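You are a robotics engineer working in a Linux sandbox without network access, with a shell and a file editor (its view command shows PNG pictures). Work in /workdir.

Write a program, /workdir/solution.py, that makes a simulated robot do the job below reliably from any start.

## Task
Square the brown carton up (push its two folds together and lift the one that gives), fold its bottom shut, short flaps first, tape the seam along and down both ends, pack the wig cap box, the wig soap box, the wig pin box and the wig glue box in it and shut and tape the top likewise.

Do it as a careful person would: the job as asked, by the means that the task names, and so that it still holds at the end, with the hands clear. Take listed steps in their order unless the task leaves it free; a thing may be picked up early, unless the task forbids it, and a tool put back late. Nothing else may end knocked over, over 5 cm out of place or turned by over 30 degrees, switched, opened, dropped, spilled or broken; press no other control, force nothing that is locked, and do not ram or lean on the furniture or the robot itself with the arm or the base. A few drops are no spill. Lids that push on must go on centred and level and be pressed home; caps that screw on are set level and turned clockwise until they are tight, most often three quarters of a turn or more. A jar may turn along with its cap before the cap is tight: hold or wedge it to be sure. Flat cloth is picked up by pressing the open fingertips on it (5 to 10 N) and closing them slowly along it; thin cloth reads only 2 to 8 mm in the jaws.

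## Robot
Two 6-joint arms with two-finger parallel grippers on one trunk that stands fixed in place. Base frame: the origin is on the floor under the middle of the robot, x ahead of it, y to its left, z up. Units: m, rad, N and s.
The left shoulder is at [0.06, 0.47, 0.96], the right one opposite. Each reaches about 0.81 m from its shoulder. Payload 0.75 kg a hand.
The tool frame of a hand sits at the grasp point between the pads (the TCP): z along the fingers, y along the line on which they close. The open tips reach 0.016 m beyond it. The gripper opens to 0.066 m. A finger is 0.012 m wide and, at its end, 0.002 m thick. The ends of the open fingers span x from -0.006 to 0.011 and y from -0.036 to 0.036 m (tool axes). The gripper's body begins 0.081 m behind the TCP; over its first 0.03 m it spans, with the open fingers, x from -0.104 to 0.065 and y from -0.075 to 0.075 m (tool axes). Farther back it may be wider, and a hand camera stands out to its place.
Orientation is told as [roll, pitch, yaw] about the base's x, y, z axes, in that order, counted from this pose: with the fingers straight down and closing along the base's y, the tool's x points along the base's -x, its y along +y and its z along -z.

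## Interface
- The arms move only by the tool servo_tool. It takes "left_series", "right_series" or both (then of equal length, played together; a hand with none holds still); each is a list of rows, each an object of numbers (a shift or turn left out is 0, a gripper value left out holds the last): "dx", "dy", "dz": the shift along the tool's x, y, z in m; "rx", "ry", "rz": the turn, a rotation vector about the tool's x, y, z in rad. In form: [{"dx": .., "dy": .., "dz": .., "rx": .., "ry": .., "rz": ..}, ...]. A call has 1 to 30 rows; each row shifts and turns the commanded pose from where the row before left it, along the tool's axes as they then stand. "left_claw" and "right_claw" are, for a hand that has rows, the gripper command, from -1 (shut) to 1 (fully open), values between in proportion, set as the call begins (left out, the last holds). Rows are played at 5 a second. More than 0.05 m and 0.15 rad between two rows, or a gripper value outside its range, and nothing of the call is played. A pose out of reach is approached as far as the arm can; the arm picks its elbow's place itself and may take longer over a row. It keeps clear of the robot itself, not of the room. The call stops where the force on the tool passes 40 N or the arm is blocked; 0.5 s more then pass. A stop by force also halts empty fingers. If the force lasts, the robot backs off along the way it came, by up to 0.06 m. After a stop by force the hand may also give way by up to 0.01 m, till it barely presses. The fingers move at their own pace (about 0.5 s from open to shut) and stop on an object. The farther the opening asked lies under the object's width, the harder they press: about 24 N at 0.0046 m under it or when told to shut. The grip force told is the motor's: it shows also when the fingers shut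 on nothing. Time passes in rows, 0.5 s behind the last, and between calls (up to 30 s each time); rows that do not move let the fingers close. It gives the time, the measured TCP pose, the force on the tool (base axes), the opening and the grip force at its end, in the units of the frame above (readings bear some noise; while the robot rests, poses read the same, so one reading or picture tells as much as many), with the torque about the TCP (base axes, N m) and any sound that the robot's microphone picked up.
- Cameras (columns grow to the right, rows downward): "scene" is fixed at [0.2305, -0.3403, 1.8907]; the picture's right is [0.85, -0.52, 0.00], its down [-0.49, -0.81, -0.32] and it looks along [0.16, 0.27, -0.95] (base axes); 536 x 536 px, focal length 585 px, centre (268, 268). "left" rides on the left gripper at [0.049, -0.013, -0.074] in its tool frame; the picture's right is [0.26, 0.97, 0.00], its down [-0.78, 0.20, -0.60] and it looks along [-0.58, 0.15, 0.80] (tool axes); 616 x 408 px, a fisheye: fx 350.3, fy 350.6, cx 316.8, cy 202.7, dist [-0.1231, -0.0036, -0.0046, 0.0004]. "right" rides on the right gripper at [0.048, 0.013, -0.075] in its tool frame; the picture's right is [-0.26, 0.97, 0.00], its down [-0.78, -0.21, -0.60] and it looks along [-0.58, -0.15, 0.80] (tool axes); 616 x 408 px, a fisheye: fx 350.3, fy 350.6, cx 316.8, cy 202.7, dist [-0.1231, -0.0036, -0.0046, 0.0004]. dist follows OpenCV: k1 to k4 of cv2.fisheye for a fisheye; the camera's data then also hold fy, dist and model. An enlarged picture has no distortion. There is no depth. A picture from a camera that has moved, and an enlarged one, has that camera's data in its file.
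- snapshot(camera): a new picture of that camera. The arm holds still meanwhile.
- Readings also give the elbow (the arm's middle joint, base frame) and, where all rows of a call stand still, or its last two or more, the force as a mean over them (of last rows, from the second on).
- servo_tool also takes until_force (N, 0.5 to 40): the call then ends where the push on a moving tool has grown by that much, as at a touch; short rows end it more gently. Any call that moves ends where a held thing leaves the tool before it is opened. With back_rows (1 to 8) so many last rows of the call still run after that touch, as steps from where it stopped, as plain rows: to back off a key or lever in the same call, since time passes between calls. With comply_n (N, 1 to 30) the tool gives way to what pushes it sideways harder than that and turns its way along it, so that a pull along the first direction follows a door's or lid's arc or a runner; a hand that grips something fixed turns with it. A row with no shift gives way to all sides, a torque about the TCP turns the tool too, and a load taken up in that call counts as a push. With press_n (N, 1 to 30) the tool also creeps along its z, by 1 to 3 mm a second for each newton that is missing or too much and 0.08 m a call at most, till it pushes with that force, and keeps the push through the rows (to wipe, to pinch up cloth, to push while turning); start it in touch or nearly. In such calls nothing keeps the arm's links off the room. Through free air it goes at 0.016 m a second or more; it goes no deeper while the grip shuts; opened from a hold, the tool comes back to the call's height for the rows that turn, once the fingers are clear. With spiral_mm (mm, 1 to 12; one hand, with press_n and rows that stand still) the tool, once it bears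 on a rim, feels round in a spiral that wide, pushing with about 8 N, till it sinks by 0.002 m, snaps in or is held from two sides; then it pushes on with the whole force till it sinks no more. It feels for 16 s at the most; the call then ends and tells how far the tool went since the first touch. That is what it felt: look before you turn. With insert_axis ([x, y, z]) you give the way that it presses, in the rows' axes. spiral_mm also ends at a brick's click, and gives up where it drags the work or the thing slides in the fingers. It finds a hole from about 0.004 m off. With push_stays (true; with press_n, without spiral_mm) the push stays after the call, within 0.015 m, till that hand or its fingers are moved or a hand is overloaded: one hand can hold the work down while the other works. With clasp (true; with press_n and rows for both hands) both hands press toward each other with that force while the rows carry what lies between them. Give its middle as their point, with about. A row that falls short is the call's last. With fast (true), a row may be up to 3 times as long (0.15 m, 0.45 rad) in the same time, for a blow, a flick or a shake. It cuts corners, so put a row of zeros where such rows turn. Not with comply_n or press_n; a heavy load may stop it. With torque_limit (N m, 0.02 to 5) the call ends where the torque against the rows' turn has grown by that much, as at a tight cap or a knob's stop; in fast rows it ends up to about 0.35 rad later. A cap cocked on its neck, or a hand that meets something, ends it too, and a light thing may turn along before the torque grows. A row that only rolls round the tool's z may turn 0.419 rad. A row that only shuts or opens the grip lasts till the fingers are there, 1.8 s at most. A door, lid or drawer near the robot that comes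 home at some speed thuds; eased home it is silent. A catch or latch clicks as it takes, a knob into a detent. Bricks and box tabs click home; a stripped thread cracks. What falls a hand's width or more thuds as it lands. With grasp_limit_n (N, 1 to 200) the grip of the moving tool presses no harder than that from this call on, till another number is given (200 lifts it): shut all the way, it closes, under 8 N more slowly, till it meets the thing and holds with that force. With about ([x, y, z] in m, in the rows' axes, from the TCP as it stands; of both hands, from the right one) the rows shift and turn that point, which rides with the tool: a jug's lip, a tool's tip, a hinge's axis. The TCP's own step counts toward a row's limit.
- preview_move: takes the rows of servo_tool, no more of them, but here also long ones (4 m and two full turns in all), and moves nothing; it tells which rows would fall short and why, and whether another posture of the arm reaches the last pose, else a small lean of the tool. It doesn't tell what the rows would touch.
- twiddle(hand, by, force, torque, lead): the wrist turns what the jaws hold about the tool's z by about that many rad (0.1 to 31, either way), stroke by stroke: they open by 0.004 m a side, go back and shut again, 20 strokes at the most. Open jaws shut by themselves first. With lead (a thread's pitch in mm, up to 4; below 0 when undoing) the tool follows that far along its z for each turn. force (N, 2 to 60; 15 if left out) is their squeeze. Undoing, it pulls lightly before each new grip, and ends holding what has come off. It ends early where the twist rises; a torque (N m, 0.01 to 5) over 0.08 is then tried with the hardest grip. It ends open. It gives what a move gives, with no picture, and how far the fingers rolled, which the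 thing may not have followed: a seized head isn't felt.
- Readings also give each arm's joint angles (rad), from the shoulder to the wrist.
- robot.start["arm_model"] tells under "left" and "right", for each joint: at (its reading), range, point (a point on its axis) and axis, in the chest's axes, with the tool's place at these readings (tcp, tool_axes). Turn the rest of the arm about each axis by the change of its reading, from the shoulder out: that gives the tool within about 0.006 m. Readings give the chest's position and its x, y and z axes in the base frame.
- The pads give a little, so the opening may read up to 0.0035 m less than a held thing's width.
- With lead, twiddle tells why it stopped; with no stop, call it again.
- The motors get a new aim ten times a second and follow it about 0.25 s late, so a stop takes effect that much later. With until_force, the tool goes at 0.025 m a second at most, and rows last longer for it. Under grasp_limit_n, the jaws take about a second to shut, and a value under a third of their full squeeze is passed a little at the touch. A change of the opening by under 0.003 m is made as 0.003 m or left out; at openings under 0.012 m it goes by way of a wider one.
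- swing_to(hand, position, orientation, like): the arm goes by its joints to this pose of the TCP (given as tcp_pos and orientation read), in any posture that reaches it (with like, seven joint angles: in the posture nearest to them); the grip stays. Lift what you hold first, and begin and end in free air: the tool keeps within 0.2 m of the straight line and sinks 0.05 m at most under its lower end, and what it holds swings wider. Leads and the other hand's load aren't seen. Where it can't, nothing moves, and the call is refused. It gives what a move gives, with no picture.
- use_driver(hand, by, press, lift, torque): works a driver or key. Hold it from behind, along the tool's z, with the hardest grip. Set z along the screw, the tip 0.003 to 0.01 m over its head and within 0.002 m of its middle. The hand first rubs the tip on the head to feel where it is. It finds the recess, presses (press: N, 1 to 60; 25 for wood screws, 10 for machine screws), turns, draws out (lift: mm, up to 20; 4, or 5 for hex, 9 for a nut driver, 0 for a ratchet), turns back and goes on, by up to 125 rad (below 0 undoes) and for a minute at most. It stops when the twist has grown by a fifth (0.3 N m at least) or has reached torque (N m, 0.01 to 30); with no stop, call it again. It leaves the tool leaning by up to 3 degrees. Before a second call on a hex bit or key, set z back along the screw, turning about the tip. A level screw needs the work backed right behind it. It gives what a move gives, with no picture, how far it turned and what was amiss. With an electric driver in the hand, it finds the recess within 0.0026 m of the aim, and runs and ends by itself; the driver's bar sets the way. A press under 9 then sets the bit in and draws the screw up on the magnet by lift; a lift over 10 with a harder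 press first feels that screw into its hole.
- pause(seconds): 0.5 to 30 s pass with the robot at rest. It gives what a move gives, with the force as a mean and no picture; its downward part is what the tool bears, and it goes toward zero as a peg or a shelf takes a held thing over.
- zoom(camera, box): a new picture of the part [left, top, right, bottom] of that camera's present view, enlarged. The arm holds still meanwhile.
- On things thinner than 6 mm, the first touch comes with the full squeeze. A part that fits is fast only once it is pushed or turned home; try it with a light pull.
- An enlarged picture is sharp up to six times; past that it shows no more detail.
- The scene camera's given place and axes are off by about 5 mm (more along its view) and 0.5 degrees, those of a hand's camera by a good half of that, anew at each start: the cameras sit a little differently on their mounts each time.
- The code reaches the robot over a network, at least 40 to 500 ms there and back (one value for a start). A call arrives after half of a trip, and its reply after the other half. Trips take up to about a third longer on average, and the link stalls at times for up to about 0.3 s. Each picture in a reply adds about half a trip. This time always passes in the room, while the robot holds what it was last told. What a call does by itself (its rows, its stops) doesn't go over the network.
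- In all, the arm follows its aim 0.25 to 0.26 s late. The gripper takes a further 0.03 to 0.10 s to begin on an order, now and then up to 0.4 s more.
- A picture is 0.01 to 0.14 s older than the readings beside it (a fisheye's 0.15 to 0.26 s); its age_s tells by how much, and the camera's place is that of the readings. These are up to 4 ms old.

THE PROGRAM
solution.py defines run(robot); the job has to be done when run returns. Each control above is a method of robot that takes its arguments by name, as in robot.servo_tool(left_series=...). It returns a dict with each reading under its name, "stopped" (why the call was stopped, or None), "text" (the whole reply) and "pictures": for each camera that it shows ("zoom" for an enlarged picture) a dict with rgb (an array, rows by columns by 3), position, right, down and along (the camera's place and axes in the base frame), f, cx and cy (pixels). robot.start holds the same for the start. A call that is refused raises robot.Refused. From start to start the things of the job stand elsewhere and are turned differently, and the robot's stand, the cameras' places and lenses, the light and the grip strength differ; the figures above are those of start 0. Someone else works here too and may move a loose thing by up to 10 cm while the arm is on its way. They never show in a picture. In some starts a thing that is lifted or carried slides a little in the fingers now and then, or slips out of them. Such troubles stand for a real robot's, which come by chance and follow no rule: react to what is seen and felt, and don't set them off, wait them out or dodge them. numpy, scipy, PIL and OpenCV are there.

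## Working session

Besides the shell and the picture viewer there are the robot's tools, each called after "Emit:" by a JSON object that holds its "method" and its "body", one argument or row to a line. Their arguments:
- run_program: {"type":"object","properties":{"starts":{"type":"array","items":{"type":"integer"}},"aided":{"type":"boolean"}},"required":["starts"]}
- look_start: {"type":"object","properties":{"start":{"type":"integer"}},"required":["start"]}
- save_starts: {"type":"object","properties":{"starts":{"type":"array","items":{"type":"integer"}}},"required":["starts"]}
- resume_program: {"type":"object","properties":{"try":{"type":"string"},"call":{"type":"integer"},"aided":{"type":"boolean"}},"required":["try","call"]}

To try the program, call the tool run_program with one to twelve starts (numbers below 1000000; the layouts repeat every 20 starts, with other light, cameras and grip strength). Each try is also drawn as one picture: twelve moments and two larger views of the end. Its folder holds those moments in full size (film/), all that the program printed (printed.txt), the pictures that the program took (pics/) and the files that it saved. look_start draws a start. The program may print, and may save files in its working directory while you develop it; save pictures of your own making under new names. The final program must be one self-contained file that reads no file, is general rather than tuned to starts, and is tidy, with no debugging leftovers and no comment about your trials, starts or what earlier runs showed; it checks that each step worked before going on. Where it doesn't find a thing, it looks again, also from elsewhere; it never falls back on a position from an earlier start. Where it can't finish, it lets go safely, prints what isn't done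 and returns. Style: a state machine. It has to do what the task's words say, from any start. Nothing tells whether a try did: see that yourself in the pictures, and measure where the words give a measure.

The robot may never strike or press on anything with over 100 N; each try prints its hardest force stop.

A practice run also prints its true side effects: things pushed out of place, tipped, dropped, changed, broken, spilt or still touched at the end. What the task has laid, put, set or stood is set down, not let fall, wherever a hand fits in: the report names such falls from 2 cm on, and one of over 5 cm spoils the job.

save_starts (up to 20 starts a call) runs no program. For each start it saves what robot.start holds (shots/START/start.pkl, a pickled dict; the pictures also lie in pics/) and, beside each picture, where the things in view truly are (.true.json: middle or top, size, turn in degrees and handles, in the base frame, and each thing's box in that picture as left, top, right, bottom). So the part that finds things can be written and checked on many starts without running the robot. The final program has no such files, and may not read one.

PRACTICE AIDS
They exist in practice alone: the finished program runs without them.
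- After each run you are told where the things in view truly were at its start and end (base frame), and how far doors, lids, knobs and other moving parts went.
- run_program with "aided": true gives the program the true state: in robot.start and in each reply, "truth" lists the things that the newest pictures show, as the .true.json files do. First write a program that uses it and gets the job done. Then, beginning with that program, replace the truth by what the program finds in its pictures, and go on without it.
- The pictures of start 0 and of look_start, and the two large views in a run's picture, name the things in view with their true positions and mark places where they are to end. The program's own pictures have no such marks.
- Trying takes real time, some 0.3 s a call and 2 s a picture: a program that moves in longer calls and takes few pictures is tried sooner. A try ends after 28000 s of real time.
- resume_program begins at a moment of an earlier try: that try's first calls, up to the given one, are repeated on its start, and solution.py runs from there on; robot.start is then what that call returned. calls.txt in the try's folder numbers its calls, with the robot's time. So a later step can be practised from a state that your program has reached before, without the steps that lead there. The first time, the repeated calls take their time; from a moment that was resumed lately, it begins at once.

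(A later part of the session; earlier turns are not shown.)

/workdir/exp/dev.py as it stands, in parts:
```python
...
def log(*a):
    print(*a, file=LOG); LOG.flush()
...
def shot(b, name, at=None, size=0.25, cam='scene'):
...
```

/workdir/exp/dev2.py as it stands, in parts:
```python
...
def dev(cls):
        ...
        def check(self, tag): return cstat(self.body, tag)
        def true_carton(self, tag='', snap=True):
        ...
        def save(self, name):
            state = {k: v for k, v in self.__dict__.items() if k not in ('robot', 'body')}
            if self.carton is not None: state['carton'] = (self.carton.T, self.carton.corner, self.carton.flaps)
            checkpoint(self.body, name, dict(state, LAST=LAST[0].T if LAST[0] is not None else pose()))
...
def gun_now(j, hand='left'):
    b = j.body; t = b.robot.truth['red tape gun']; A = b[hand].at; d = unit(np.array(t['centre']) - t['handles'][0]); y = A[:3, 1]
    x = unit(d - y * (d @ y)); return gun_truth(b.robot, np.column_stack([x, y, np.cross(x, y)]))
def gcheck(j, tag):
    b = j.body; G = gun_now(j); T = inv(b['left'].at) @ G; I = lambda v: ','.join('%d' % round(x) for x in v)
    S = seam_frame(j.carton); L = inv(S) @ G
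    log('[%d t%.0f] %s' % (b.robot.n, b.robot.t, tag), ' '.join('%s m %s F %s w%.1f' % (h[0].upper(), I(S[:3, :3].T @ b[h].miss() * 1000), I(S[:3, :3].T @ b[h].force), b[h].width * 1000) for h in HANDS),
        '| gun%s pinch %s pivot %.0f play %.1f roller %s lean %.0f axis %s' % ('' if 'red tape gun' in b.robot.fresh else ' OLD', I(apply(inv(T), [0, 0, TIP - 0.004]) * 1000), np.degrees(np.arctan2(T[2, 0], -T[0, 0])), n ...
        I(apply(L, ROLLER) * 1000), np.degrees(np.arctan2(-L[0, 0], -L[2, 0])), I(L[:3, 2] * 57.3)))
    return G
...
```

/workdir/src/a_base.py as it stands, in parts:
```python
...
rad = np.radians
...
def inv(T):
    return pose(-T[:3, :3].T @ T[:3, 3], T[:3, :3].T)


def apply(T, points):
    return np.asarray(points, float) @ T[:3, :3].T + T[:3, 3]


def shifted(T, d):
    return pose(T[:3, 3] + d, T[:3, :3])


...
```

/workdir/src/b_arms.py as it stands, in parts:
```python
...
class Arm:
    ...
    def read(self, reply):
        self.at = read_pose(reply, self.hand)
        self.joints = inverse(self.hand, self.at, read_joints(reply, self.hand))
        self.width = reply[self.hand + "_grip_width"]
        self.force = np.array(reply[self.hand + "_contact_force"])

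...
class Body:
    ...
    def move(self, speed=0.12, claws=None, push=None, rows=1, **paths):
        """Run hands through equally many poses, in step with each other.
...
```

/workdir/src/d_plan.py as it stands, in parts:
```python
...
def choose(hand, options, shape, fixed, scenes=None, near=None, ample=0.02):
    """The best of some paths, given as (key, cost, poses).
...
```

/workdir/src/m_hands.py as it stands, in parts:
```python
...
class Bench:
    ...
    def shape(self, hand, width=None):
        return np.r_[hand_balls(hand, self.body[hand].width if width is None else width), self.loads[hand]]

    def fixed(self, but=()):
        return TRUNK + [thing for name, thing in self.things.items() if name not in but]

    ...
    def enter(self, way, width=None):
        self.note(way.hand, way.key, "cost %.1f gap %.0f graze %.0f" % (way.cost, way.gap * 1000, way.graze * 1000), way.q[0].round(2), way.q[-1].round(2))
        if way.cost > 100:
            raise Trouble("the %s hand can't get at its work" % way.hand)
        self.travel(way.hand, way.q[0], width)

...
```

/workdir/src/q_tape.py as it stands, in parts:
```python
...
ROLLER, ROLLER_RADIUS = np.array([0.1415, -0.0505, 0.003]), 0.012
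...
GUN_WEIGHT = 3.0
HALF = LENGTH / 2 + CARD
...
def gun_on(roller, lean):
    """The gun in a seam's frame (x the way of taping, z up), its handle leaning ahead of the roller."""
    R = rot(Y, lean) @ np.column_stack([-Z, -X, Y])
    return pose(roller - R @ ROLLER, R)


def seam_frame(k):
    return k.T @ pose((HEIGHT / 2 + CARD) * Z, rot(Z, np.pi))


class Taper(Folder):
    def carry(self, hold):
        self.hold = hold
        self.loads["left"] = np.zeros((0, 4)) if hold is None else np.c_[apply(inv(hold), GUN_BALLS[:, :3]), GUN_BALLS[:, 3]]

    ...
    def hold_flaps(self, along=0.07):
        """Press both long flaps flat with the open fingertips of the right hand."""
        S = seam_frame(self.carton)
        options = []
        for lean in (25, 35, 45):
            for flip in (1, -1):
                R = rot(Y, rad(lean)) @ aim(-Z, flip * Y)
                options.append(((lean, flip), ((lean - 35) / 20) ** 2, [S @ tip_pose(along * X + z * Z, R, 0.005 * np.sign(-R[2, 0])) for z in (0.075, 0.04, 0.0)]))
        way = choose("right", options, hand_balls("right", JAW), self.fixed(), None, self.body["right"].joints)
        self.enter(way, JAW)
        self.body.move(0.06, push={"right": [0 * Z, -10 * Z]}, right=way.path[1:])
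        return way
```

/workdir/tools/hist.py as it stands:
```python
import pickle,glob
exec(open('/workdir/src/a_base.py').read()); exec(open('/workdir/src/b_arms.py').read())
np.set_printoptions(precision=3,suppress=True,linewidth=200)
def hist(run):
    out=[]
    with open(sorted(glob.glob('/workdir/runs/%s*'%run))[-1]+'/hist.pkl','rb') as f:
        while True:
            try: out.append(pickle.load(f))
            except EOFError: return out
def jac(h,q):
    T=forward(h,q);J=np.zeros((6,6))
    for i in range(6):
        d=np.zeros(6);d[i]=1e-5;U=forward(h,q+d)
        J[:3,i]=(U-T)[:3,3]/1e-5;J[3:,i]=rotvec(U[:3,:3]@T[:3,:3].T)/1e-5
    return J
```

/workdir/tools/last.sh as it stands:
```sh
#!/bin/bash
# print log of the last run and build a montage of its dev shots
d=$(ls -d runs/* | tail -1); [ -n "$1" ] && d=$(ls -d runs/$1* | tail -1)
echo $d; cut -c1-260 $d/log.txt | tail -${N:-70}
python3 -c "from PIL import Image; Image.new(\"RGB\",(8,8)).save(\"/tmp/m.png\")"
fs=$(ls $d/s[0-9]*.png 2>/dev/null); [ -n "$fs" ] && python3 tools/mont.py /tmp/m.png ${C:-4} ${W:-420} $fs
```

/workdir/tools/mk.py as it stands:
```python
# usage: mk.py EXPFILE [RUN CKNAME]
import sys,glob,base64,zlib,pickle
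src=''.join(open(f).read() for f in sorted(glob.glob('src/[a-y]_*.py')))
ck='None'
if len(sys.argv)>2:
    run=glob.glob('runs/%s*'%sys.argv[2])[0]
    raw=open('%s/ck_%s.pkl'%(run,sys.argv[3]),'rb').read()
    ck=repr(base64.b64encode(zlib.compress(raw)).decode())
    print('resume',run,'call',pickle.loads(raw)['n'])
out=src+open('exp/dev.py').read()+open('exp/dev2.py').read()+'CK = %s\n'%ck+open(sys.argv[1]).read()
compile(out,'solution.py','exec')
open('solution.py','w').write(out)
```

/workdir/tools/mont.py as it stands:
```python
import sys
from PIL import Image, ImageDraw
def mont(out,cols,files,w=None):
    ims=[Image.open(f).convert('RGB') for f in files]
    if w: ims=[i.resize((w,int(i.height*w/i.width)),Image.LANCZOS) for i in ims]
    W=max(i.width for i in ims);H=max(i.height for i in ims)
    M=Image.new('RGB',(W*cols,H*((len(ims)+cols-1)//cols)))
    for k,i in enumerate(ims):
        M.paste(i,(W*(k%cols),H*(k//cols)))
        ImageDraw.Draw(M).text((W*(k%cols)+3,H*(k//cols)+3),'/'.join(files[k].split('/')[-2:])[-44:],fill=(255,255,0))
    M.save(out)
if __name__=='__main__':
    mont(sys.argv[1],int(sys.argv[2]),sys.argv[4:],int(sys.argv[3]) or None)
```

View /tmp/m.png

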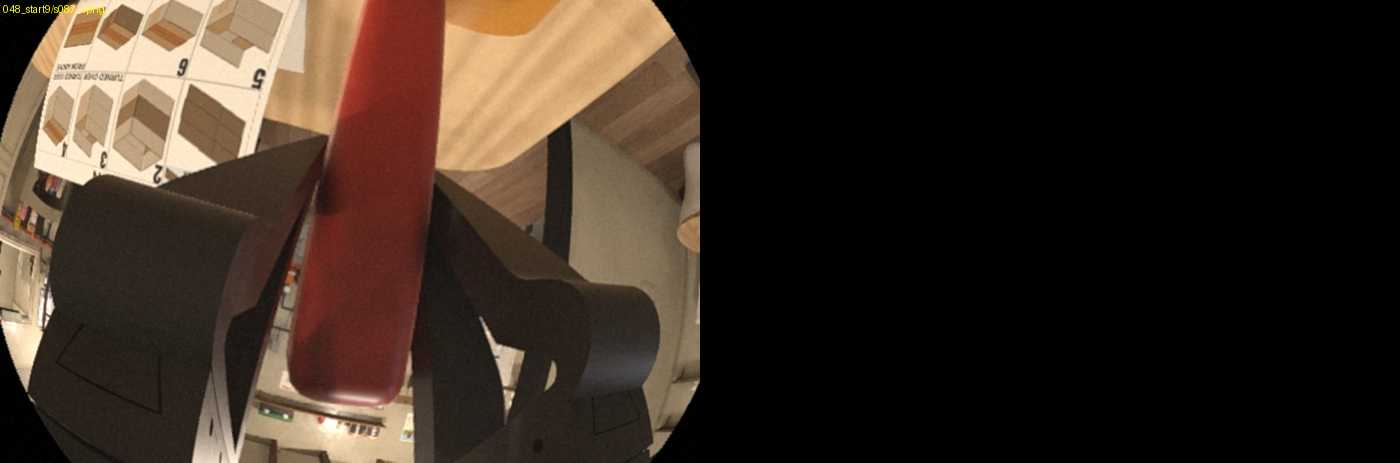

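```bash
cd /workdir
python3 - <<'EOF'
s=open('/workdir/src/q_tape.py').read()
s=s.replace('''        self.body.move(0.06, push={"right": [0 * Z, -10 * Z]}, right=way.path[1:])
''','''        self.body.move(0.06, push={"right": [0 * Z, -9 * Z]}, right=[way.path[1], shifted(way.path[2], 0.005 * Z)])
''')
open('/workdir/src/q_tape.py','w').write(s)
EOF
cat > exp/t2.py <<'EOF'
def run(robot):
    j = dev(Taper)(robot); b = j.body; r = j.robot
    j.true_carton()
    j.hold_flaps(); j.check('held'); j.true_carton(); j.gcheck('')
    S = seam_frame(j.carton); t, n = S[:3, 0], S[:3, 1]; E = HALF + ROLLER_RADIUS
    j.carry(inv(gun_now(j)) @ b['left'].at)
    P = lambda s, z, lean=0, y=0: S @ gun_on(np.array([s, y, z]), rad(lean)) @ j.hold
    path = [P(-E - 0.04, -0.04), P(-E, 0), P(-0.05, 0.012, 10), P(0, 0.012, 20), P(0.05, 0.012, 35), P(0.11, 0.012, 50), P(E, -0.04, 52)]
    way = choose('left', [(0, 0, path)], j.shape('left'), j.fixed(), None, b['left'].joints)
    j.enter(way); W = GUN_WEIGHT * Z
    b.move(rows=2, left=path[0], push=dict(left=W))
    r.snapshot(camera='scene'); G = j.gcheck('ready')
    dy = -apply(inv(S) @ G, ROLLER)[1]
    def look(tag):
        shot(b, 'r', cam='right'); shot(b, 's', S[:3, 3] - 0.06 * t, 0.17); r.snapshot(camera='scene'); j.gcheck(tag); j.check('')
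        log([ (k, v) for k, v in r.fresh.items() if 'tape' in k and 'gun' not in k])
    j.save('ready')
    for s, F in ((-E - 0.01, 0), (-E, 2), (-E, 4)):
        b.move(0.04, left=P(s, -0.04, 0, dy), push=dict(left=W + F * t), rows=2); j.gcheck('wall %g' % F)
    look('pressed')
    for z in (-0.025, -0.01, 0.0):
        b.move(0.03, left=P(-E, z, 0, dy)); j.gcheck('up %g' % z)
    b.move(0.03, left=P(-E + 0.004, 0.009, 0, dy), push=dict(left=W + 3 * t - 2 * Z)); j.gcheck('corner')
    b.move(0.03, left=P(-E + 0.02, 0.012, 0, dy), push=dict(left=W + 1 * t - 5 * Z)); j.gcheck('top')
    for s in (-0.08, -0.05):
        b.move(0.04, left=P(s, 0.012, 5, dy)); j.gcheck('top %g' % s)
    look('top')
    j.save('top')
EOF
python3 tools/mk.py exp/t2.py 048 gun
```

```text
resume runs/048_start9 call 88
```

Emit:
{"method": "resume_program", "body": {
  "try": "048_start9",
  "call": 88,
  "aided": true
}}

```text
start 9: the program ran to its end; ended at 187 s after 25 calls; force stops 0; side effects: pc gun is still touched; carton front bottom is still touched; picture: runs/049_start9/film.png
truly, at the start (base frame, m): brown carton middle [0.4, 0.165, 0.742], turned -90.0 degrees; wig cap box middle [0.278, -0.202, 0.761], turned -97.0 degrees; brown carton inside top [0.355, 0.165, 0.818], turned -90.0 degrees; wig soap box middle [0.364, -0.209, 0.76], turned -95.0 degrees; wig pin box middle [0.446, -0.216, 0.758], turned -94.0 degrees; wig glue box middle [0.517, -0.222, 0.759], turned -92.0 degrees; brown carton left bottom flap middle [0.315, 0.2, 0.748], turned to 0.0 degrees (shut 90.0, open 0.0); brown carton front bottom flap middle [0.311, 0.165, 0.742], turned to 0.0 degrees (shut 90.0, open 0.0); brown carton left wall middle [0.4, 0.2, 0.748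], turned to 2.0 degrees (shut 90.0, open 0.0); brown carton back bottom flap middle [0.311, 0.015, 0.751], turned to 0.0 degrees (shut 90.0, open 0.0); order tray middle [0.398, -0.212, 0.745], turned -95.0 degrees; brown carton back wall middle [0.4, 0.015, 0.751], turned to 178.0 degrees (shut 90.0, open 0.0); brown carton left top flap middle [0.485, 0.2, 0.748], turned to 0.0 degrees (shut 90.0, open 0.0); brown carton front top flap middle [0.489, 0.165, 0.742], turned to 0.0 degrees (shut 90.0, open 0.0); brown carton back top flap middle [0.489, 0.015, 0.751], turned to 0.0 degrees (shut 90.0, open 0.0); red tape gun middle [0.401, 0.418, 0.773], turned -4.0 degrees
truly, at the end (base frame, m): brown carton middle [0.317, 0.183, 0.866], turned -138.0 degrees; wig cap box middle [0.278, -0.202, 0.761], turned -97.0 degrees; brown carton inside top [0.369, 0.126, 0.911], turned -138.0 degrees; wig soap box middle [0.364, -0.209, 0.76], turned -95.0 degrees; wig pin box middle [0.446, -0.216, 0.758], turned -94.0 degrees; wig glue box middle [0.517, -0.222, 0.759], turned -92.0 degrees; brown carton right bottom flap middle [0.312, 0.073, 0.91], turned to 94.5 degrees (shut 90.0, open 0.0); brown carton right wall middle [0.283, 0.048, 0.866], turned to 87.4 degrees (shut 90.0, open 0.0); brown carton back bottom flap middle [0.39, 0.093, 0.917], turned to 89.8 degrees (shut 90.0, open 0.0); brown carton front bottom flap middle [0.343, 0.154, 0.917], turned to 90.4 degrees (shut 90.0, open 0.0); brown carton back wall middle [0.415, 0.064, 0.866], turned to 92.6 degrees (shut 90.0, open 0.0); red tape gun middle [0.424, 0.187, 1.076], turned 23.0 degrees; brown carton left bottom flap middle [0.42, 0.174, 0.911], turned to 92.6 degrees (shut 90.0, open 0.0);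 brown carton right top flap middle [0.283, 0.049, 0.781], turned to -0.0 degrees (shut 90.0, open 0.0); brown carton front top flap middle [0.32, 0.18, 0.778], turned to 5.4 degrees (shut 90.0, open 0.0); brown carton left wall middle [0.449, 0.198, 0.866], turned to 87.4 degrees (shut 90.0, open 0.0)
truly, parts that move: brown carton left bottom flap turns from 90 (shut) to 0 (open) degrees: 0 at the start, 0 to 92.6 on the way, 92.6 at the end; brown carton front bottom flap turns from 90 (shut) to 0 (open) degrees: 0 at the start, 0 to 90.4 on the way, 90.4 at the end; brown carton left wall turns from 90 (shut) to 0 (open) degrees: 2 at the start, 2 to 87.5 on the way, 87.4 at the end; brown carton back bottom flap turns from 90 (shut) to 0 (open) degrees: 0 at the start, 0 to 89.8 on the way, 89.8 at the end; brown carton back wall turns from 90 (shut) to 0 (open) degrees: 178 at the start, 92.5 to 178 on the way, 92.6 at the end; brown carton left top flap turns from 90 (shut) to 0 (open) degrees: 0 at the start, 0 to 0 on the way, 0 at the end; brown carton front top flap turns from 90 (shut) to 0 (open) degrees: 0 at the start, 0 to 5.4 on the way, 5.4 at the end; brown carton back top flap turns from 90 (shut) to 0 (open) degrees: 0 at the start, -2.7 to 0 on the way, -2.7 at the end
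```

```bash
cd /workdir; C=2 W=700 tools/last.sh
```

```text
runs/049_start9
[89 t161]  L 429,398,1050 m 0,0,-2 F 7,2,-8 w22 R 429,38,1028 m 0,-1,7 F 8,6,-3 w0
     carton 370,118,866 ex az42 el-0 ez 0,0,-100 corner 87.5 bottom 51,93,51,94 top 1,0,2,0 (err 1 n8)
    right (35, -1) cost 0.5 gap 98 graze inf [ 1.22  0.48  1.16 -0.33  0.97  0.6 ] [ 1.22  0.54  1.33 -0.4   0.76  0.7 ]
    travel right 1.8 3
[93 t168] held L 428,398,1052 m 0,-1,0 F 6,0,-7 w22 R 312,72,940 m -3,4,-2 F 1,8,26 w65
     carton 366,123,866 ex az42 el0 ez 0,0,-100 corner 87.5 bottom 90,93,86,94 top 5,0,2,0 (err 1 n8)
[94 t168]  L 428,398,1052 m 0,-1,0 F 6,0,-7 w22 R 312,72,940 m -3,4,-2 F 1,8,26 w65
     carton 366,123,866 ex az42 el0 ez 0,0,-100 corner 87.5 bottom 90,93,86,94 top 5,0,-3,0 (err 1 n9)
[94 t168]  L m 1,0,0 F -4,4,-7 w21.7 R m 0,-5,-2 F -6,-6,26 w65.0 | gun pinch -102,-18,12 pivot 130 play -4.0 roller -196,-127,-118 lean -3 axis -42,39,0
    left 0 cost 2.8 gap 73 graze inf [-0.32  0.09  1.38 -0.36  1.06  0.68] [-1.75  0.74  0.79  1.1   1.68 -0.38]
    travel left 0.9 2
[97 t172] ready L m -1,-1,2 F 8,-15,-12 w21.7 R m 0,-5,-2 F -2,-2,25 w65.0 | gun pinch -98,-19,12 pivot 128 play -4.6 roller -164,9,-34 lean -1 axis -2,57,2
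== checkpoint ready 97
[98 t173] wall 0 L m -1,0,1 F -11,18,4 w21.7 R m 0,-5,-2 F -2,-2,23 w65.0 | gun pinch -98,-18,12 pivot 129 play -4.3 roller -135,-5,-36 lean -0 axis 1,57,1
[99 t174] wall 2 L m 1,0,2 F -11,17,5 w21.7 R m 0,-5,-2 F -2,-2,24 w65.0 | gun pinch -98,-18,12 pivot 129 play -4.2 roller -126,-7,-35 lean 0 axis 3,57,1
[100 t176] wall 4 L m 3,1,2 F -7,12,-1 w21.7 R m 0,-5,-2 F -1,-2,24 w65.0 | gun pinch -99,-18,12 pivot 129 play -3.7 roller -126,-5,-36 lean 1 axis 3,57,1
[103 t176] pressed L m 3,1,2 F -7,12,-1 w21.7 R m 0,-5,-2 F -1,-2,24 w65.0 | gun pinch -98,-19,12 pivot 128 play -3.7 roller -127,1,-36 lean 1 axis -2,57,2
[103 t176]  L 476,231,1135 m -2,-3,2 F 13,-4,-1 w22 R 312,72,940 m -3,4,-2 F -1,2,24 w65
     carton 366,123,866 ex az42 el-0 ez 0,0,-100 corner 87.5 bottom 90,93,86,94 top 5,0,-3,0 (err 1 n9)
[]
[104 t178] up -0.025 L m 5,-1,4 F 4,-13,-15 w21.7 R m 0,-5,-2 F 1,-2,23 w65.3 | gun pinch -98,-19,11 pivot 128 play -3.7 roller -125,0,-19 lean 1 axis -2,57,2
[105 t179] up -0.01 L m 5,0,3 F 5,-15,-16 w21.7 R m 0,-5,-2 F -2,-2,23 w65.3 | gun pinch -99,-17,12 pivot 129 play -3.4 roller -126,-6,-5 lean 2 axis 5,57,1
[106 t180] up 0 L m 7,0,3 F 6,-15,-17 w21.7 R m 0,-5,-2 F 0,-2,23 w65.3 | gun pinch -98,-16,12 pivot 129 play -3.6 roller -119,-9,6 lean 0 axis 7,57,1
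[107 t182] corner L m 5,1,-2 F 6,-17,-17 w21.7 R m 0,-5,-2 F -1,-1,23 w65.3 | gun pinch -99,-18,13 pivot 129 play -3.8 roller -114,-5,9 lean -0 axis 1,57,1
  .. call 108 servo_tool ['heard: rip']
[108 t183] top L m -4,1,-5 F -11,16,10 w21.7 R m 0,-5,-2 F 0,-1,23 w65.3 | gun pinch -99,-17,13 pivot 128 play -3.6 roller -114,-6,9 lean 1 axis 3,57,1
[109 t185] top -0.08 L m -10,-1,-3 F -9,14,11 w22.0 R m 0,-5,-2 F 2,-1,22 w65.5 | gun pinch -101,-17,12 pivot 129 play -0.6 roller -113,-6,9 lean 11 axis 0,57,1
  .. call 110 servo_tool ['heard: rip']
[110 t186] top -0.05 L m -1,1,-2 F -4,15,11 w21.7 R m 0,-5,-2 F 3,0,22 w65.8 | gun pinch -101,-16,13 pivot 129 play -4.4 roller -48,-6,11 lean 5 axis 5,57,1
[113 t186] top L m -1,1,-2 F -4,15,11 w21.7 R m 0,-5,-2 F 3,0,22 w65.8 | gun pinch -101,-16,13 pivot 129 play -4.8 roller -46,-5,11 lean 4 axis 3,57,1
[113 t186]  L 407,168,1185 m 1,0,-2 F 13,-9,12 w22 R 312,72,939 m -3,4,-2 F -2,-2,22 w66
     carton 366,123,866 ex az42 el-0 ez 0,0,-100 corner 87.4 bottom 90,93,90,94 top 5,0,-3,0 (err 1 n9)
[]
== checkpoint top 113
```

View /tmp/m.png

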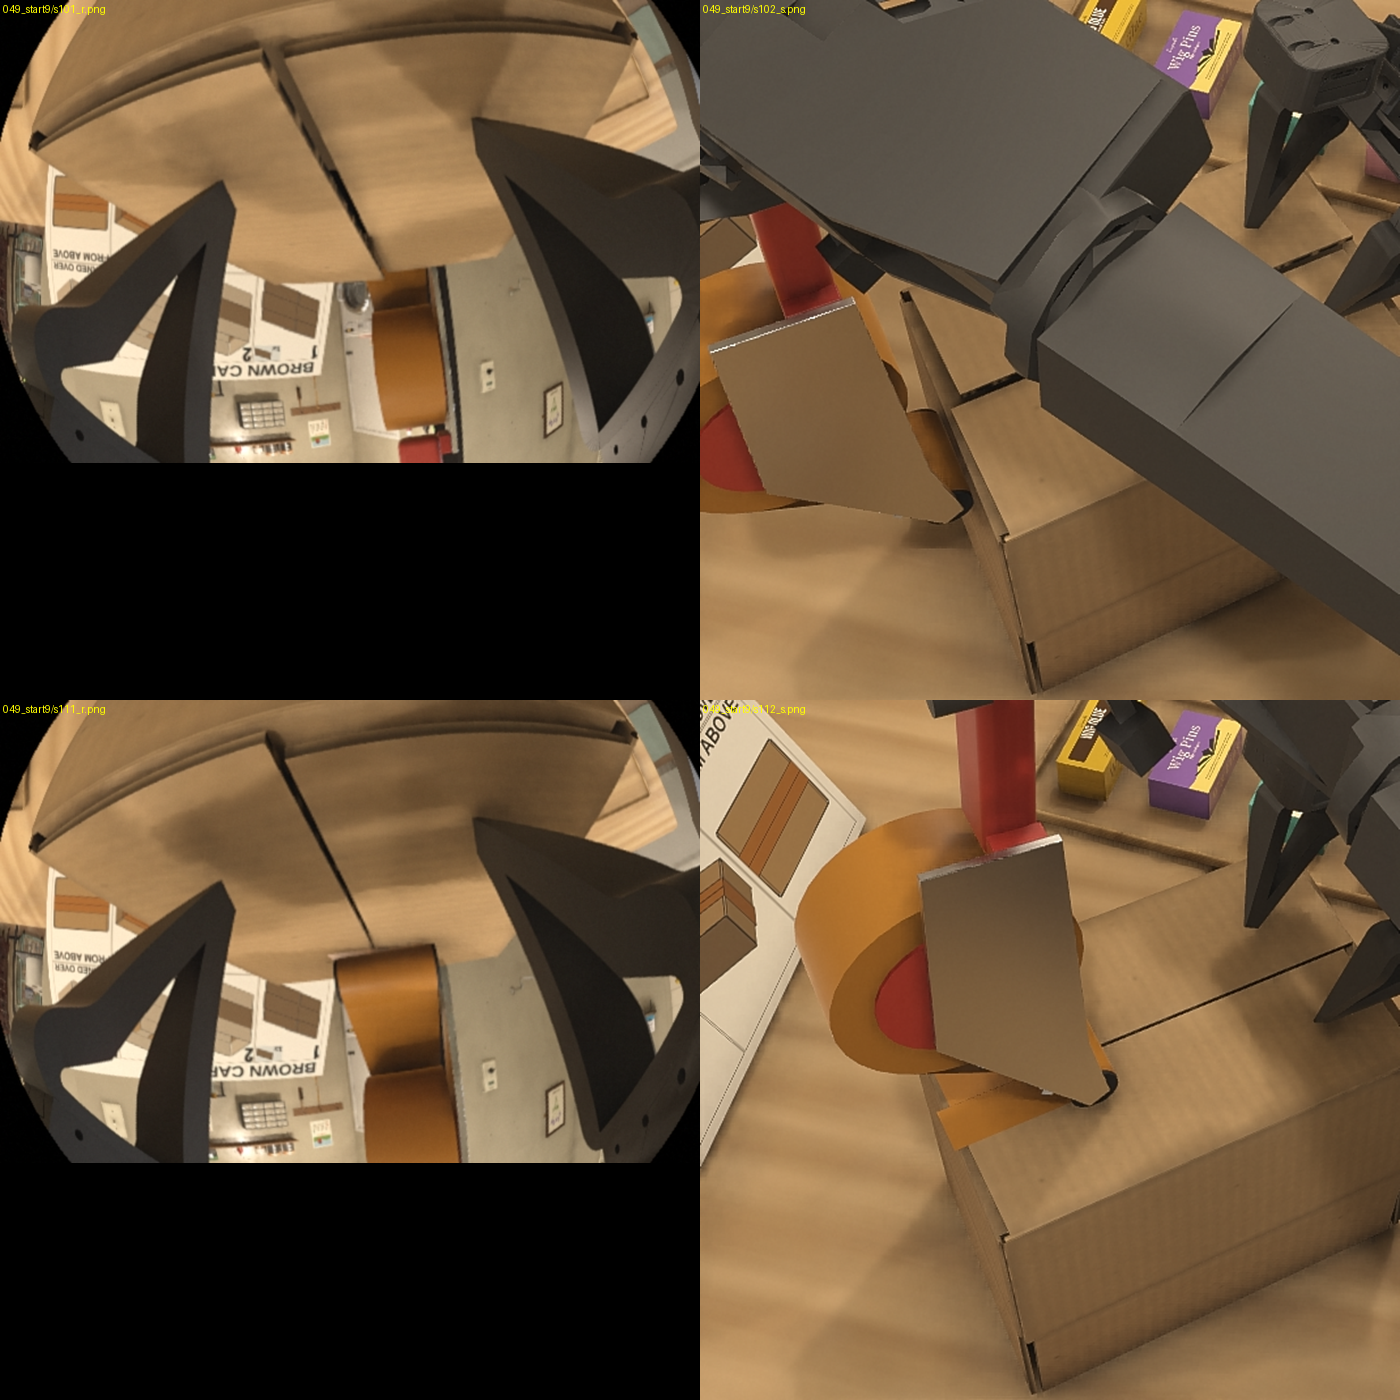

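```bash
cd /workdir
python3 -c "
from PIL import Image
a=Image.open('runs/049_start9/s112_s.png');print(a.size);w=a.width/700
A=a.crop([int(x*w) for x in (150,280,480,560)]).resize((990,840),Image.LANCZOS)
b=Image.open('runs/049_start9/s102_s.png').crop([int(x*w) for x in (100,300,430,580)]).resize((990,840),Image.LANCZOS)
m=Image.new('RGB',(1980,840));m.paste(b,(0,0));m.paste(A,(990,0));m.save('/tmp/m.png')"; python3 - <<'EOF'
exec(open('/workdir/tools/hist.py').read())
for n,k,rep,arms in hist('049'):
    if n in (108,): print(rep['text']); print([k for k in rep]); 
    if n==113: print([t['name'] for t in rep['truth']])
EOF
```

```text
(536, 536)
time: 182.9
left_tcp_pos: [0.4669, 0.2229, 1.1798]
left_orientation: [0.108, -0.686, -0.976]
left_contact_force: [18.3, -4.6, 10.5]
left_wrist_torque: [0.35, 0.15, -0.19]
left_grip_width: 0.0217
left_grip_force: 32.4
left_joint angles: [0.454, 0.014, 0.0, 1.307, 0.241, 1.171, -0.504]
left_elbow: [0.117, 0.442, 1.259]
right_tcp_pos: [0.3116, 0.0724, 0.9396]
right_orientation: [0.007, -0.618, 0.728]
right_contact_force: [-0.8, 0.9, 22.5]
right_wrist_torque: [0.04, 0.35, -0.03]
right_grip_width: 0.0653
right_grip_force: 0.1
right_joint angles: [1.227, 0.539, 0.0, 1.316, -0.4, 0.766, 0.712]
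right_elbow: [0.129, -0.277, 1.1868]
left joints allow a turn about the tool's z of: [2.443, -3.491]
chest position: [-0.0002, -0.0003, 0.96]
chest axes: [[1.0, 0.0, 0.0002], [0.0, 1.0, 0.0001], [-0.0002, -0.0001, 1.0]]
heard: rip
['stopped', 'text', 'time', 'left_tcp_pos', 'left_orientation', 'left_contact_force', 'left_wrist_torque', 'left_grip_width', 'left_grip_force', 'left_joint angles', 'left_elbow', 'right_tcp_pos', 'right_orientation', 'right_contact_force', 'right_wrist_torque', 'right_grip_width', 'right_grip_force', 'right_joint angles', 'right_elbow', "left joints allow a turn about the tool's z of", 'chest position', 'chest axes', 'heard', 'truth']
['brown carton', 'wig cap box', 'brown carton inside', 'wig soap box', 'wig pin box', 'wig glue box', 'brown carton right bottom flap', 'brown carton right wall', 'brown carton back bottom flap', 'brown carton front bottom flap', 'brown carton back wall', 'red tape gun', 'brown carton left bottom flap', 'brown carton right top flap', 'brown carton front top flap', 'brown carton left wall']
```

View /tmp/m.png

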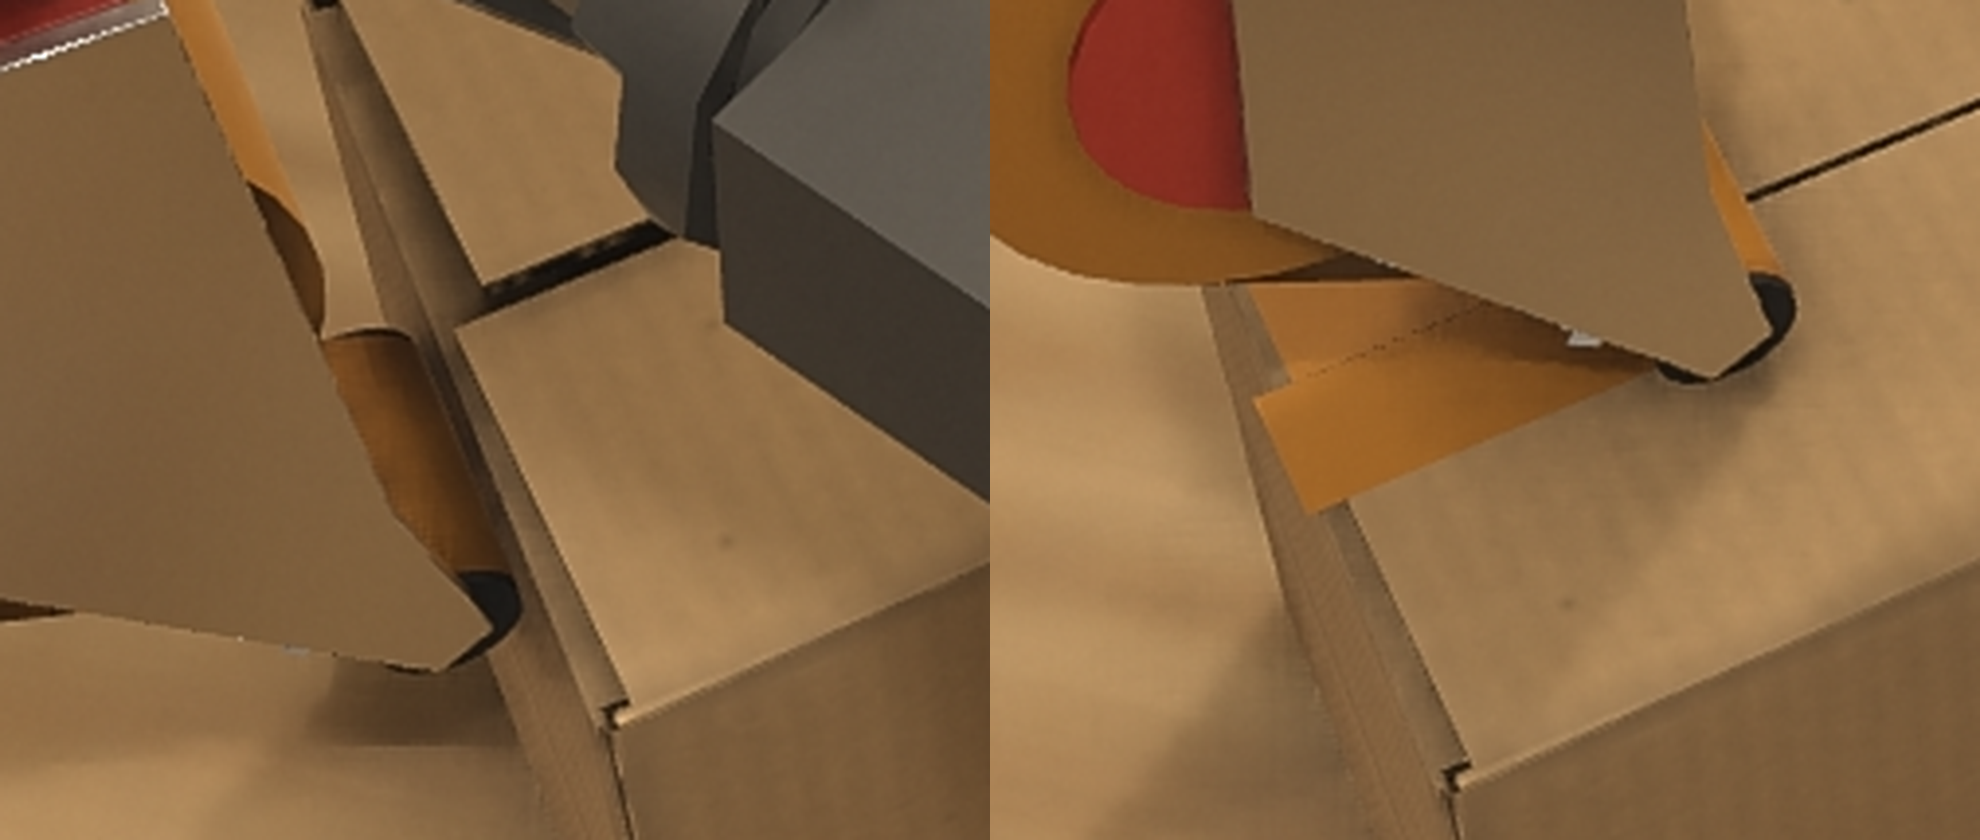

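```bash
cd /workdir; cat > exp/t3.py <<'EOF'
def run(robot):
    j = dev(Taper)(robot); b = j.body; r = j.robot
    S = seam_frame(j.carton); t, n = S[:3, 0], S[:3, 1]; E = HALF + ROLLER_RADIUS; W = GUN_WEIGHT * Z
    P = lambda s, z, lean=0, y=0: S @ gun_on(np.array([s, y, z]), rad(lean)) @ j.hold
    r.snapshot(camera='scene')
    b.move(rows=4, right=shifted(b['right'].goal, 0.003 * n), claws=dict(right=0.03), push=dict(right=-6 * Z)); j.check('narrow')
    def look(tag, at=-0.1):
        shot(b, 's', S[:3, 3] + at * t, 0.1); r.snapshot(camera='scene'); j.gcheck(tag); j.check('')
    dy = -0.003
    for d, F, z in ((-0.005, 0, -0.05), (0.008, 2, -0.05), (0.008, 2, -0.04), (0.016, 4, -0.04), (0.016, 4, -0.03), (0.025, 6, -0.03), (0.025, 6, -0.02)):
        b.move(0.04, left=P(-E + d, z, 0, dy), push=dict(left=W + F * t), rows=2); j.gcheck('wall %g %g %g' % (d, F, z))
    look('pressed')
    for z in (-0.008, 0.002, 0.012):
        b.move(0.03, left=P(-E + 0.02, z, 0, dy), push=dict(left=W + 4 * t)); j.gcheck('up %g' % z)
    b.move(0.03, left=P(-E + 0.035, 0.013, 0, dy), push=dict(left=W + 1 * t - 3 * Z)); j.gcheck('top')
    for s in (-0.06, -0.03):
        b.move(0.04, left=P(s, 0.012, 5, dy), push=dict(left=W + 1 * t - 5 * Z)); j.gcheck('top %g' % s)
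    look('top'); shot(b, 'r', cam='right'); r.snapshot(camera='scene')
    j.save('top')
EOF
python3 tools/mk.py exp/t3.py 049 ready
```

```text
resume runs/049_start9 call 97
```

Emit:
{"method": "resume_program", "body": {
  "try": "049_start9",
  "call": 97,
  "aided": true
}}

```text
start 9: the program ran to its end; ended at 193 s after 21 calls; force stops 0; side effects: pc gun is still touched; carton front bottom is still touched; carton back bottom is still touched; picture: runs/050_start9/film.png
truly, at the start (base frame, m): brown carton middle [0.4, 0.165, 0.742], turned -90.0 degrees; wig cap box middle [0.278, -0.202, 0.761], turned -97.0 degrees; brown carton inside top [0.355, 0.165, 0.818], turned -90.0 degrees; wig soap box middle [0.364, -0.209, 0.76], turned -95.0 degrees; wig pin box middle [0.446, -0.216, 0.758], turned -94.0 degrees; wig glue box middle [0.517, -0.222, 0.759], turned -92.0 degrees; brown carton left bottom flap middle [0.315, 0.2, 0.748], turned to 0.0 degrees (shut 90.0, open 0.0); brown carton front bottom flap middle [0.311, 0.165, 0.742], turned to 0.0 degrees (shut 90.0, open 0.0); brown carton left wall middle [0.4, 0.2, 0.748], turned to 2.0 degrees (shut 90.0, open 0.0); brown carton back bottom flap middle [0.311, 0.015, 0.751], turned to 0.0 degrees (shut 90.0, open 0.0); order tray middle [0.398, -0.212, 0.745], turned -95.0 degrees; brown carton back wall middle [0.4, 0.015, 0.751], turned to 178.0 degrees (shut 90.0, open 0.0); brown carton left top flap middle [0.485, 0.2, 0.748], turned to 0.0 degrees (shut 90.0, open 0.0); brown carton front top flap middle [0.489, 0.165, 0.742], turned to 0.0 degrees (shut 90.0, open 0.0); brown carton back top flap middle [0.489, 0.015, 0.751], turned to 0.0 degrees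 (shut 90.0, open 0.0); red tape gun middle [0.401, 0.418, 0.773], turned -4.0 degrees
truly, at the end (base frame, m): brown carton middle [0.328, 0.169, 0.866], turned -138.0 degrees; wig cap box middle [0.278, -0.202, 0.761], turned -97.0 degrees; brown carton inside top [0.38, 0.112, 0.911], turned -138.0 degrees; wig soap box middle [0.364, -0.209, 0.76], turned -95.0 degrees; wig pin box middle [0.446, -0.216, 0.758], turned -94.0 degrees; wig glue box middle [0.517, -0.222, 0.759], turned -92.0 degrees; brown carton right bottom flap middle [0.324, 0.059, 0.91], turned to 94.5 degrees (shut 90.0, open 0.0); brown carton front bottom flap middle [0.354, 0.141, 0.917], turned to 90.4 degrees (shut 90.0, open 0.0); brown carton right wall middle [0.295, 0.035, 0.866], turned to 87.4 degrees (shut 90.0, open 0.0); brown carton back bottom flap middle [0.401, 0.079, 0.923], turned to 80.2 degrees (shut 90.0, open 0.0); red tape gun middle [0.409, 0.172, 1.075], turned 51.0 degrees; brown carton back wall middle [0.427, 0.051, 0.865], turned to 92.6 degrees (shut 90.0, open 0.0); brown carton left bottom flap middle [0.431, 0.161, 0.911], turned to 92.6 degrees (shut 90.0, open 0.0); brown carton right top flap middle [0.294, 0.035, 0.781], turned to -0.0 degrees (shut 90.0, open 0.0); brown carton front top flap middle [0.325, 0.171, 0.778], turned to -4.4 degrees (shut 90.0, open 0.0); brown carton back top flap middle [0.422, 0.057, 0.777], turned to 10.1 degrees (shut 90.0, open 0.0)
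truly, parts that move: brown carton left bottom flap turns from 90 (shut) to 0 (open) degrees: 0 at the start, 0 to 92.6 on the way, 92.6 at the end; brown carton front bottom flap turns from 90 (shut) to 0 (open) degrees: 0 at the start, 0 to 90.4 on the way, 90.4 at the end; brown carton left wall turns from 90 (shut) to 0 (open) degrees: 2 at the start, 2 to 87.5 on the way, 87.4 at the end; brown carton back bottom flap turns from 90 (shut) to 0 (open) degrees: 0 at the start, 0 to 86.1 on the way, 80.2 at the end; brown carton back wall turns from 90 (shut) to 0 (open) degrees: 178 at the start, 92.5 to 178 on the way, 92.6 at the end; brown carton left top flap turns from 90 (shut) to 0 (open) degrees: 0 at the start, 0 to 0 on the way, 0 at the end; brown carton front top flap turns from 90 (shut) to 0 (open) degrees: 0 at the start, -4.5 to 5.4 on the way, -4.4 at the end; brown carton back top flap turns from 90 (shut) to 0 (open) degrees: 0 at the start, -2.7 to 10.1 on the way, 10.1 at the end
```

```bash
cd /workdir; C=3 W=600 tools/last.sh
```

```text
runs/050_start9
[99 t174] narrow L 514,255,1135 m 0,0,3 F -14,5,-11 w22 R 311,72,939 m -6,6,-3 F 2,20,10 w30
     carton 376,112,866 ex az42 el-0 ez 0,0,-100 corner 87.5 bottom 90,93,80,94 top -4,0,8,0 (err 1 n10)
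[100 t175] wall -0.005 0 -0.05 L m -1,0,0 F -10,18,4 w21.7 R m 0,-8,-3 F -14,-11,11 w29.9 | gun pinch -99,-18,12 pivot 129 play -3.5 roller -133,1,-47 lean 0 axis 1,57,1
[101 t176] wall 0.008 2 -0.05 L m -1,0,1 F -11,18,4 w21.7 R m 0,-8,-3 F -12,-11,11 w29.9 | gun pinch -99,-18,12 pivot 129 play -3.5 roller -127,0,-47 lean 2 axis 2,57,1
[102 t178] wall 0.008 2 -0.04 L m 0,0,1 F -1,-3,-14 w21.7 R m 1,-8,-3 F -12,-11,11 w29.9 | gun pinch -98,-19,12 pivot 129 play -4.0 roller -125,1,-37 lean 1 axis 1,57,1
[103 t179] wall 0.016 4 -0.04 L m 0,0,2 F -12,15,3 w22.0 R m 1,-8,-3 F -16,-12,11 w29.9 | gun pinch -99,-19,12 pivot 129 play -2.5 roller -124,0,-37 lean 3 axis 4,57,1
[104 t180] wall 0.016 4 -0.03 L m 1,-1,4 F -1,-8,-15 w22.0 R m 1,-8,-3 F -14,-11,12 w30.2 | gun pinch -99,-18,12 pivot 128 play -1.2 roller -127,4,-25 lean 5 axis 1,57,2
  .. call 105 servo_tool ['heard: rip']
[105 t181] wall 0.025 6 -0.03 L m 2,-1,3 F -13,17,6 w22.3 R m 1,-8,-3 F -14,-12,10 w30.2 | gun pinch -99,-19,12 pivot 128 play -0.0 roller -125,5,-27 lean 6 axis 2,57,2
  .. call 106 servo_tool ['heard: rip']
[106 t182] wall 0.025 6 -0.02 L m 4,-1,3 F -1,-11,-15 w22.3 R m 1,-8,-3 F -12,-10,10 w30.2 | gun pinch -99,-19,12 pivot 128 play 0.6 roller -125,8,-16 lean 7 axis 1,57,3
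[108 t182] pressed L m 4,-1,3 F -1,-11,-15 w22.3 R m 1,-8,-3 F -12,-10,10 w30.2 | gun pinch -99,-19,12 pivot 128 play 0.4 roller -125,9,-16 lean 6 axis 0,57,3
[108 t182]  L 460,212,1156 m -4,-1,3 F -6,8,-15 w22 R 311,71,939 m -6,5,-3 F 2,16,10 w30
     carton 377,111,866 ex az42 el0 ez 0,0,-100 corner 87.5 bottom 90,93,80,94 top -4,0,10,0 (err 1 n10)
[109 t184] up -0.008 L m 4,-1,4 F 4,-14,-15 w22.3 R m 1,-7,-3 F -13,-11,11 w30.2 | gun pinch -99,-18,12 pivot 128 play 0.7 roller -125,9,-4 lean 6 axis 1,57,3
[110 t185] up 0.002 L m 4,-1,4 F 3,-16,-15 w22.3 R m 1,-7,-3 F -13,-11,12 w29.9 | gun pinch -99,-18,11 pivot 128 play 0.0 roller -119,9,6 lean 4 axis -1,57,3
[111 t186] up 0.012 L m 4,-1,3 F 4,-15,-17 w22.0 R m 1,-7,-3 F -12,-11,11 w29.9 | gun pinch -100,-18,12 pivot 128 play -1.2 roller -114,9,15 lean 3 axis 1,57,3
[112 t188] top L m -6,-1,-4 F -11,17,9 w22.0 R m 1,-7,-3 F -10,-10,11 w29.9 | gun pinch -100,-18,12 pivot 128 play -1.4 roller -114,5,9 lean 4 axis 0,57,2
[113 t190] top -0.06 L m 0,0,-1 F -3,14,13 w21.7 R m 1,-6,-3 F -9,-8,10 w29.9 | gun pinch -103,-16,13 pivot 131 play -4.6 roller -56,-9,10 lean 4 axis 2,57,-1
[114 t191] top -0.03 L m 0,0,-1 F -4,16,11 w21.7 R m 1,-6,-3 F -8,-7,11 w29.9 | gun pinch -103,-16,13 pivot 131 play -4.9 roller -25,-9,10 lean 4 axis 4,57,-1
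[116 t191] top L m 0,0,-1 F -4,16,11 w21.7 R m 1,-6,-3 F -8,-7,11 w29.9 | gun pinch -103,-17,12 pivot 131 play -5.0 roller -24,-8,10 lean 4 axis 1,57,-1
[116 t191]  L 395,151,1185 m 0,0,-1 F 14,-9,11 w22 R 312,70,938 m -5,4,-3 F 1,11,11 w30
     carton 377,110,866 ex az42 el-0 ez 0,0,-100 corner 87.4 bottom 90,93,80,94 top -4,0,10,0 (err 1 n9)
== checkpoint top 118
```

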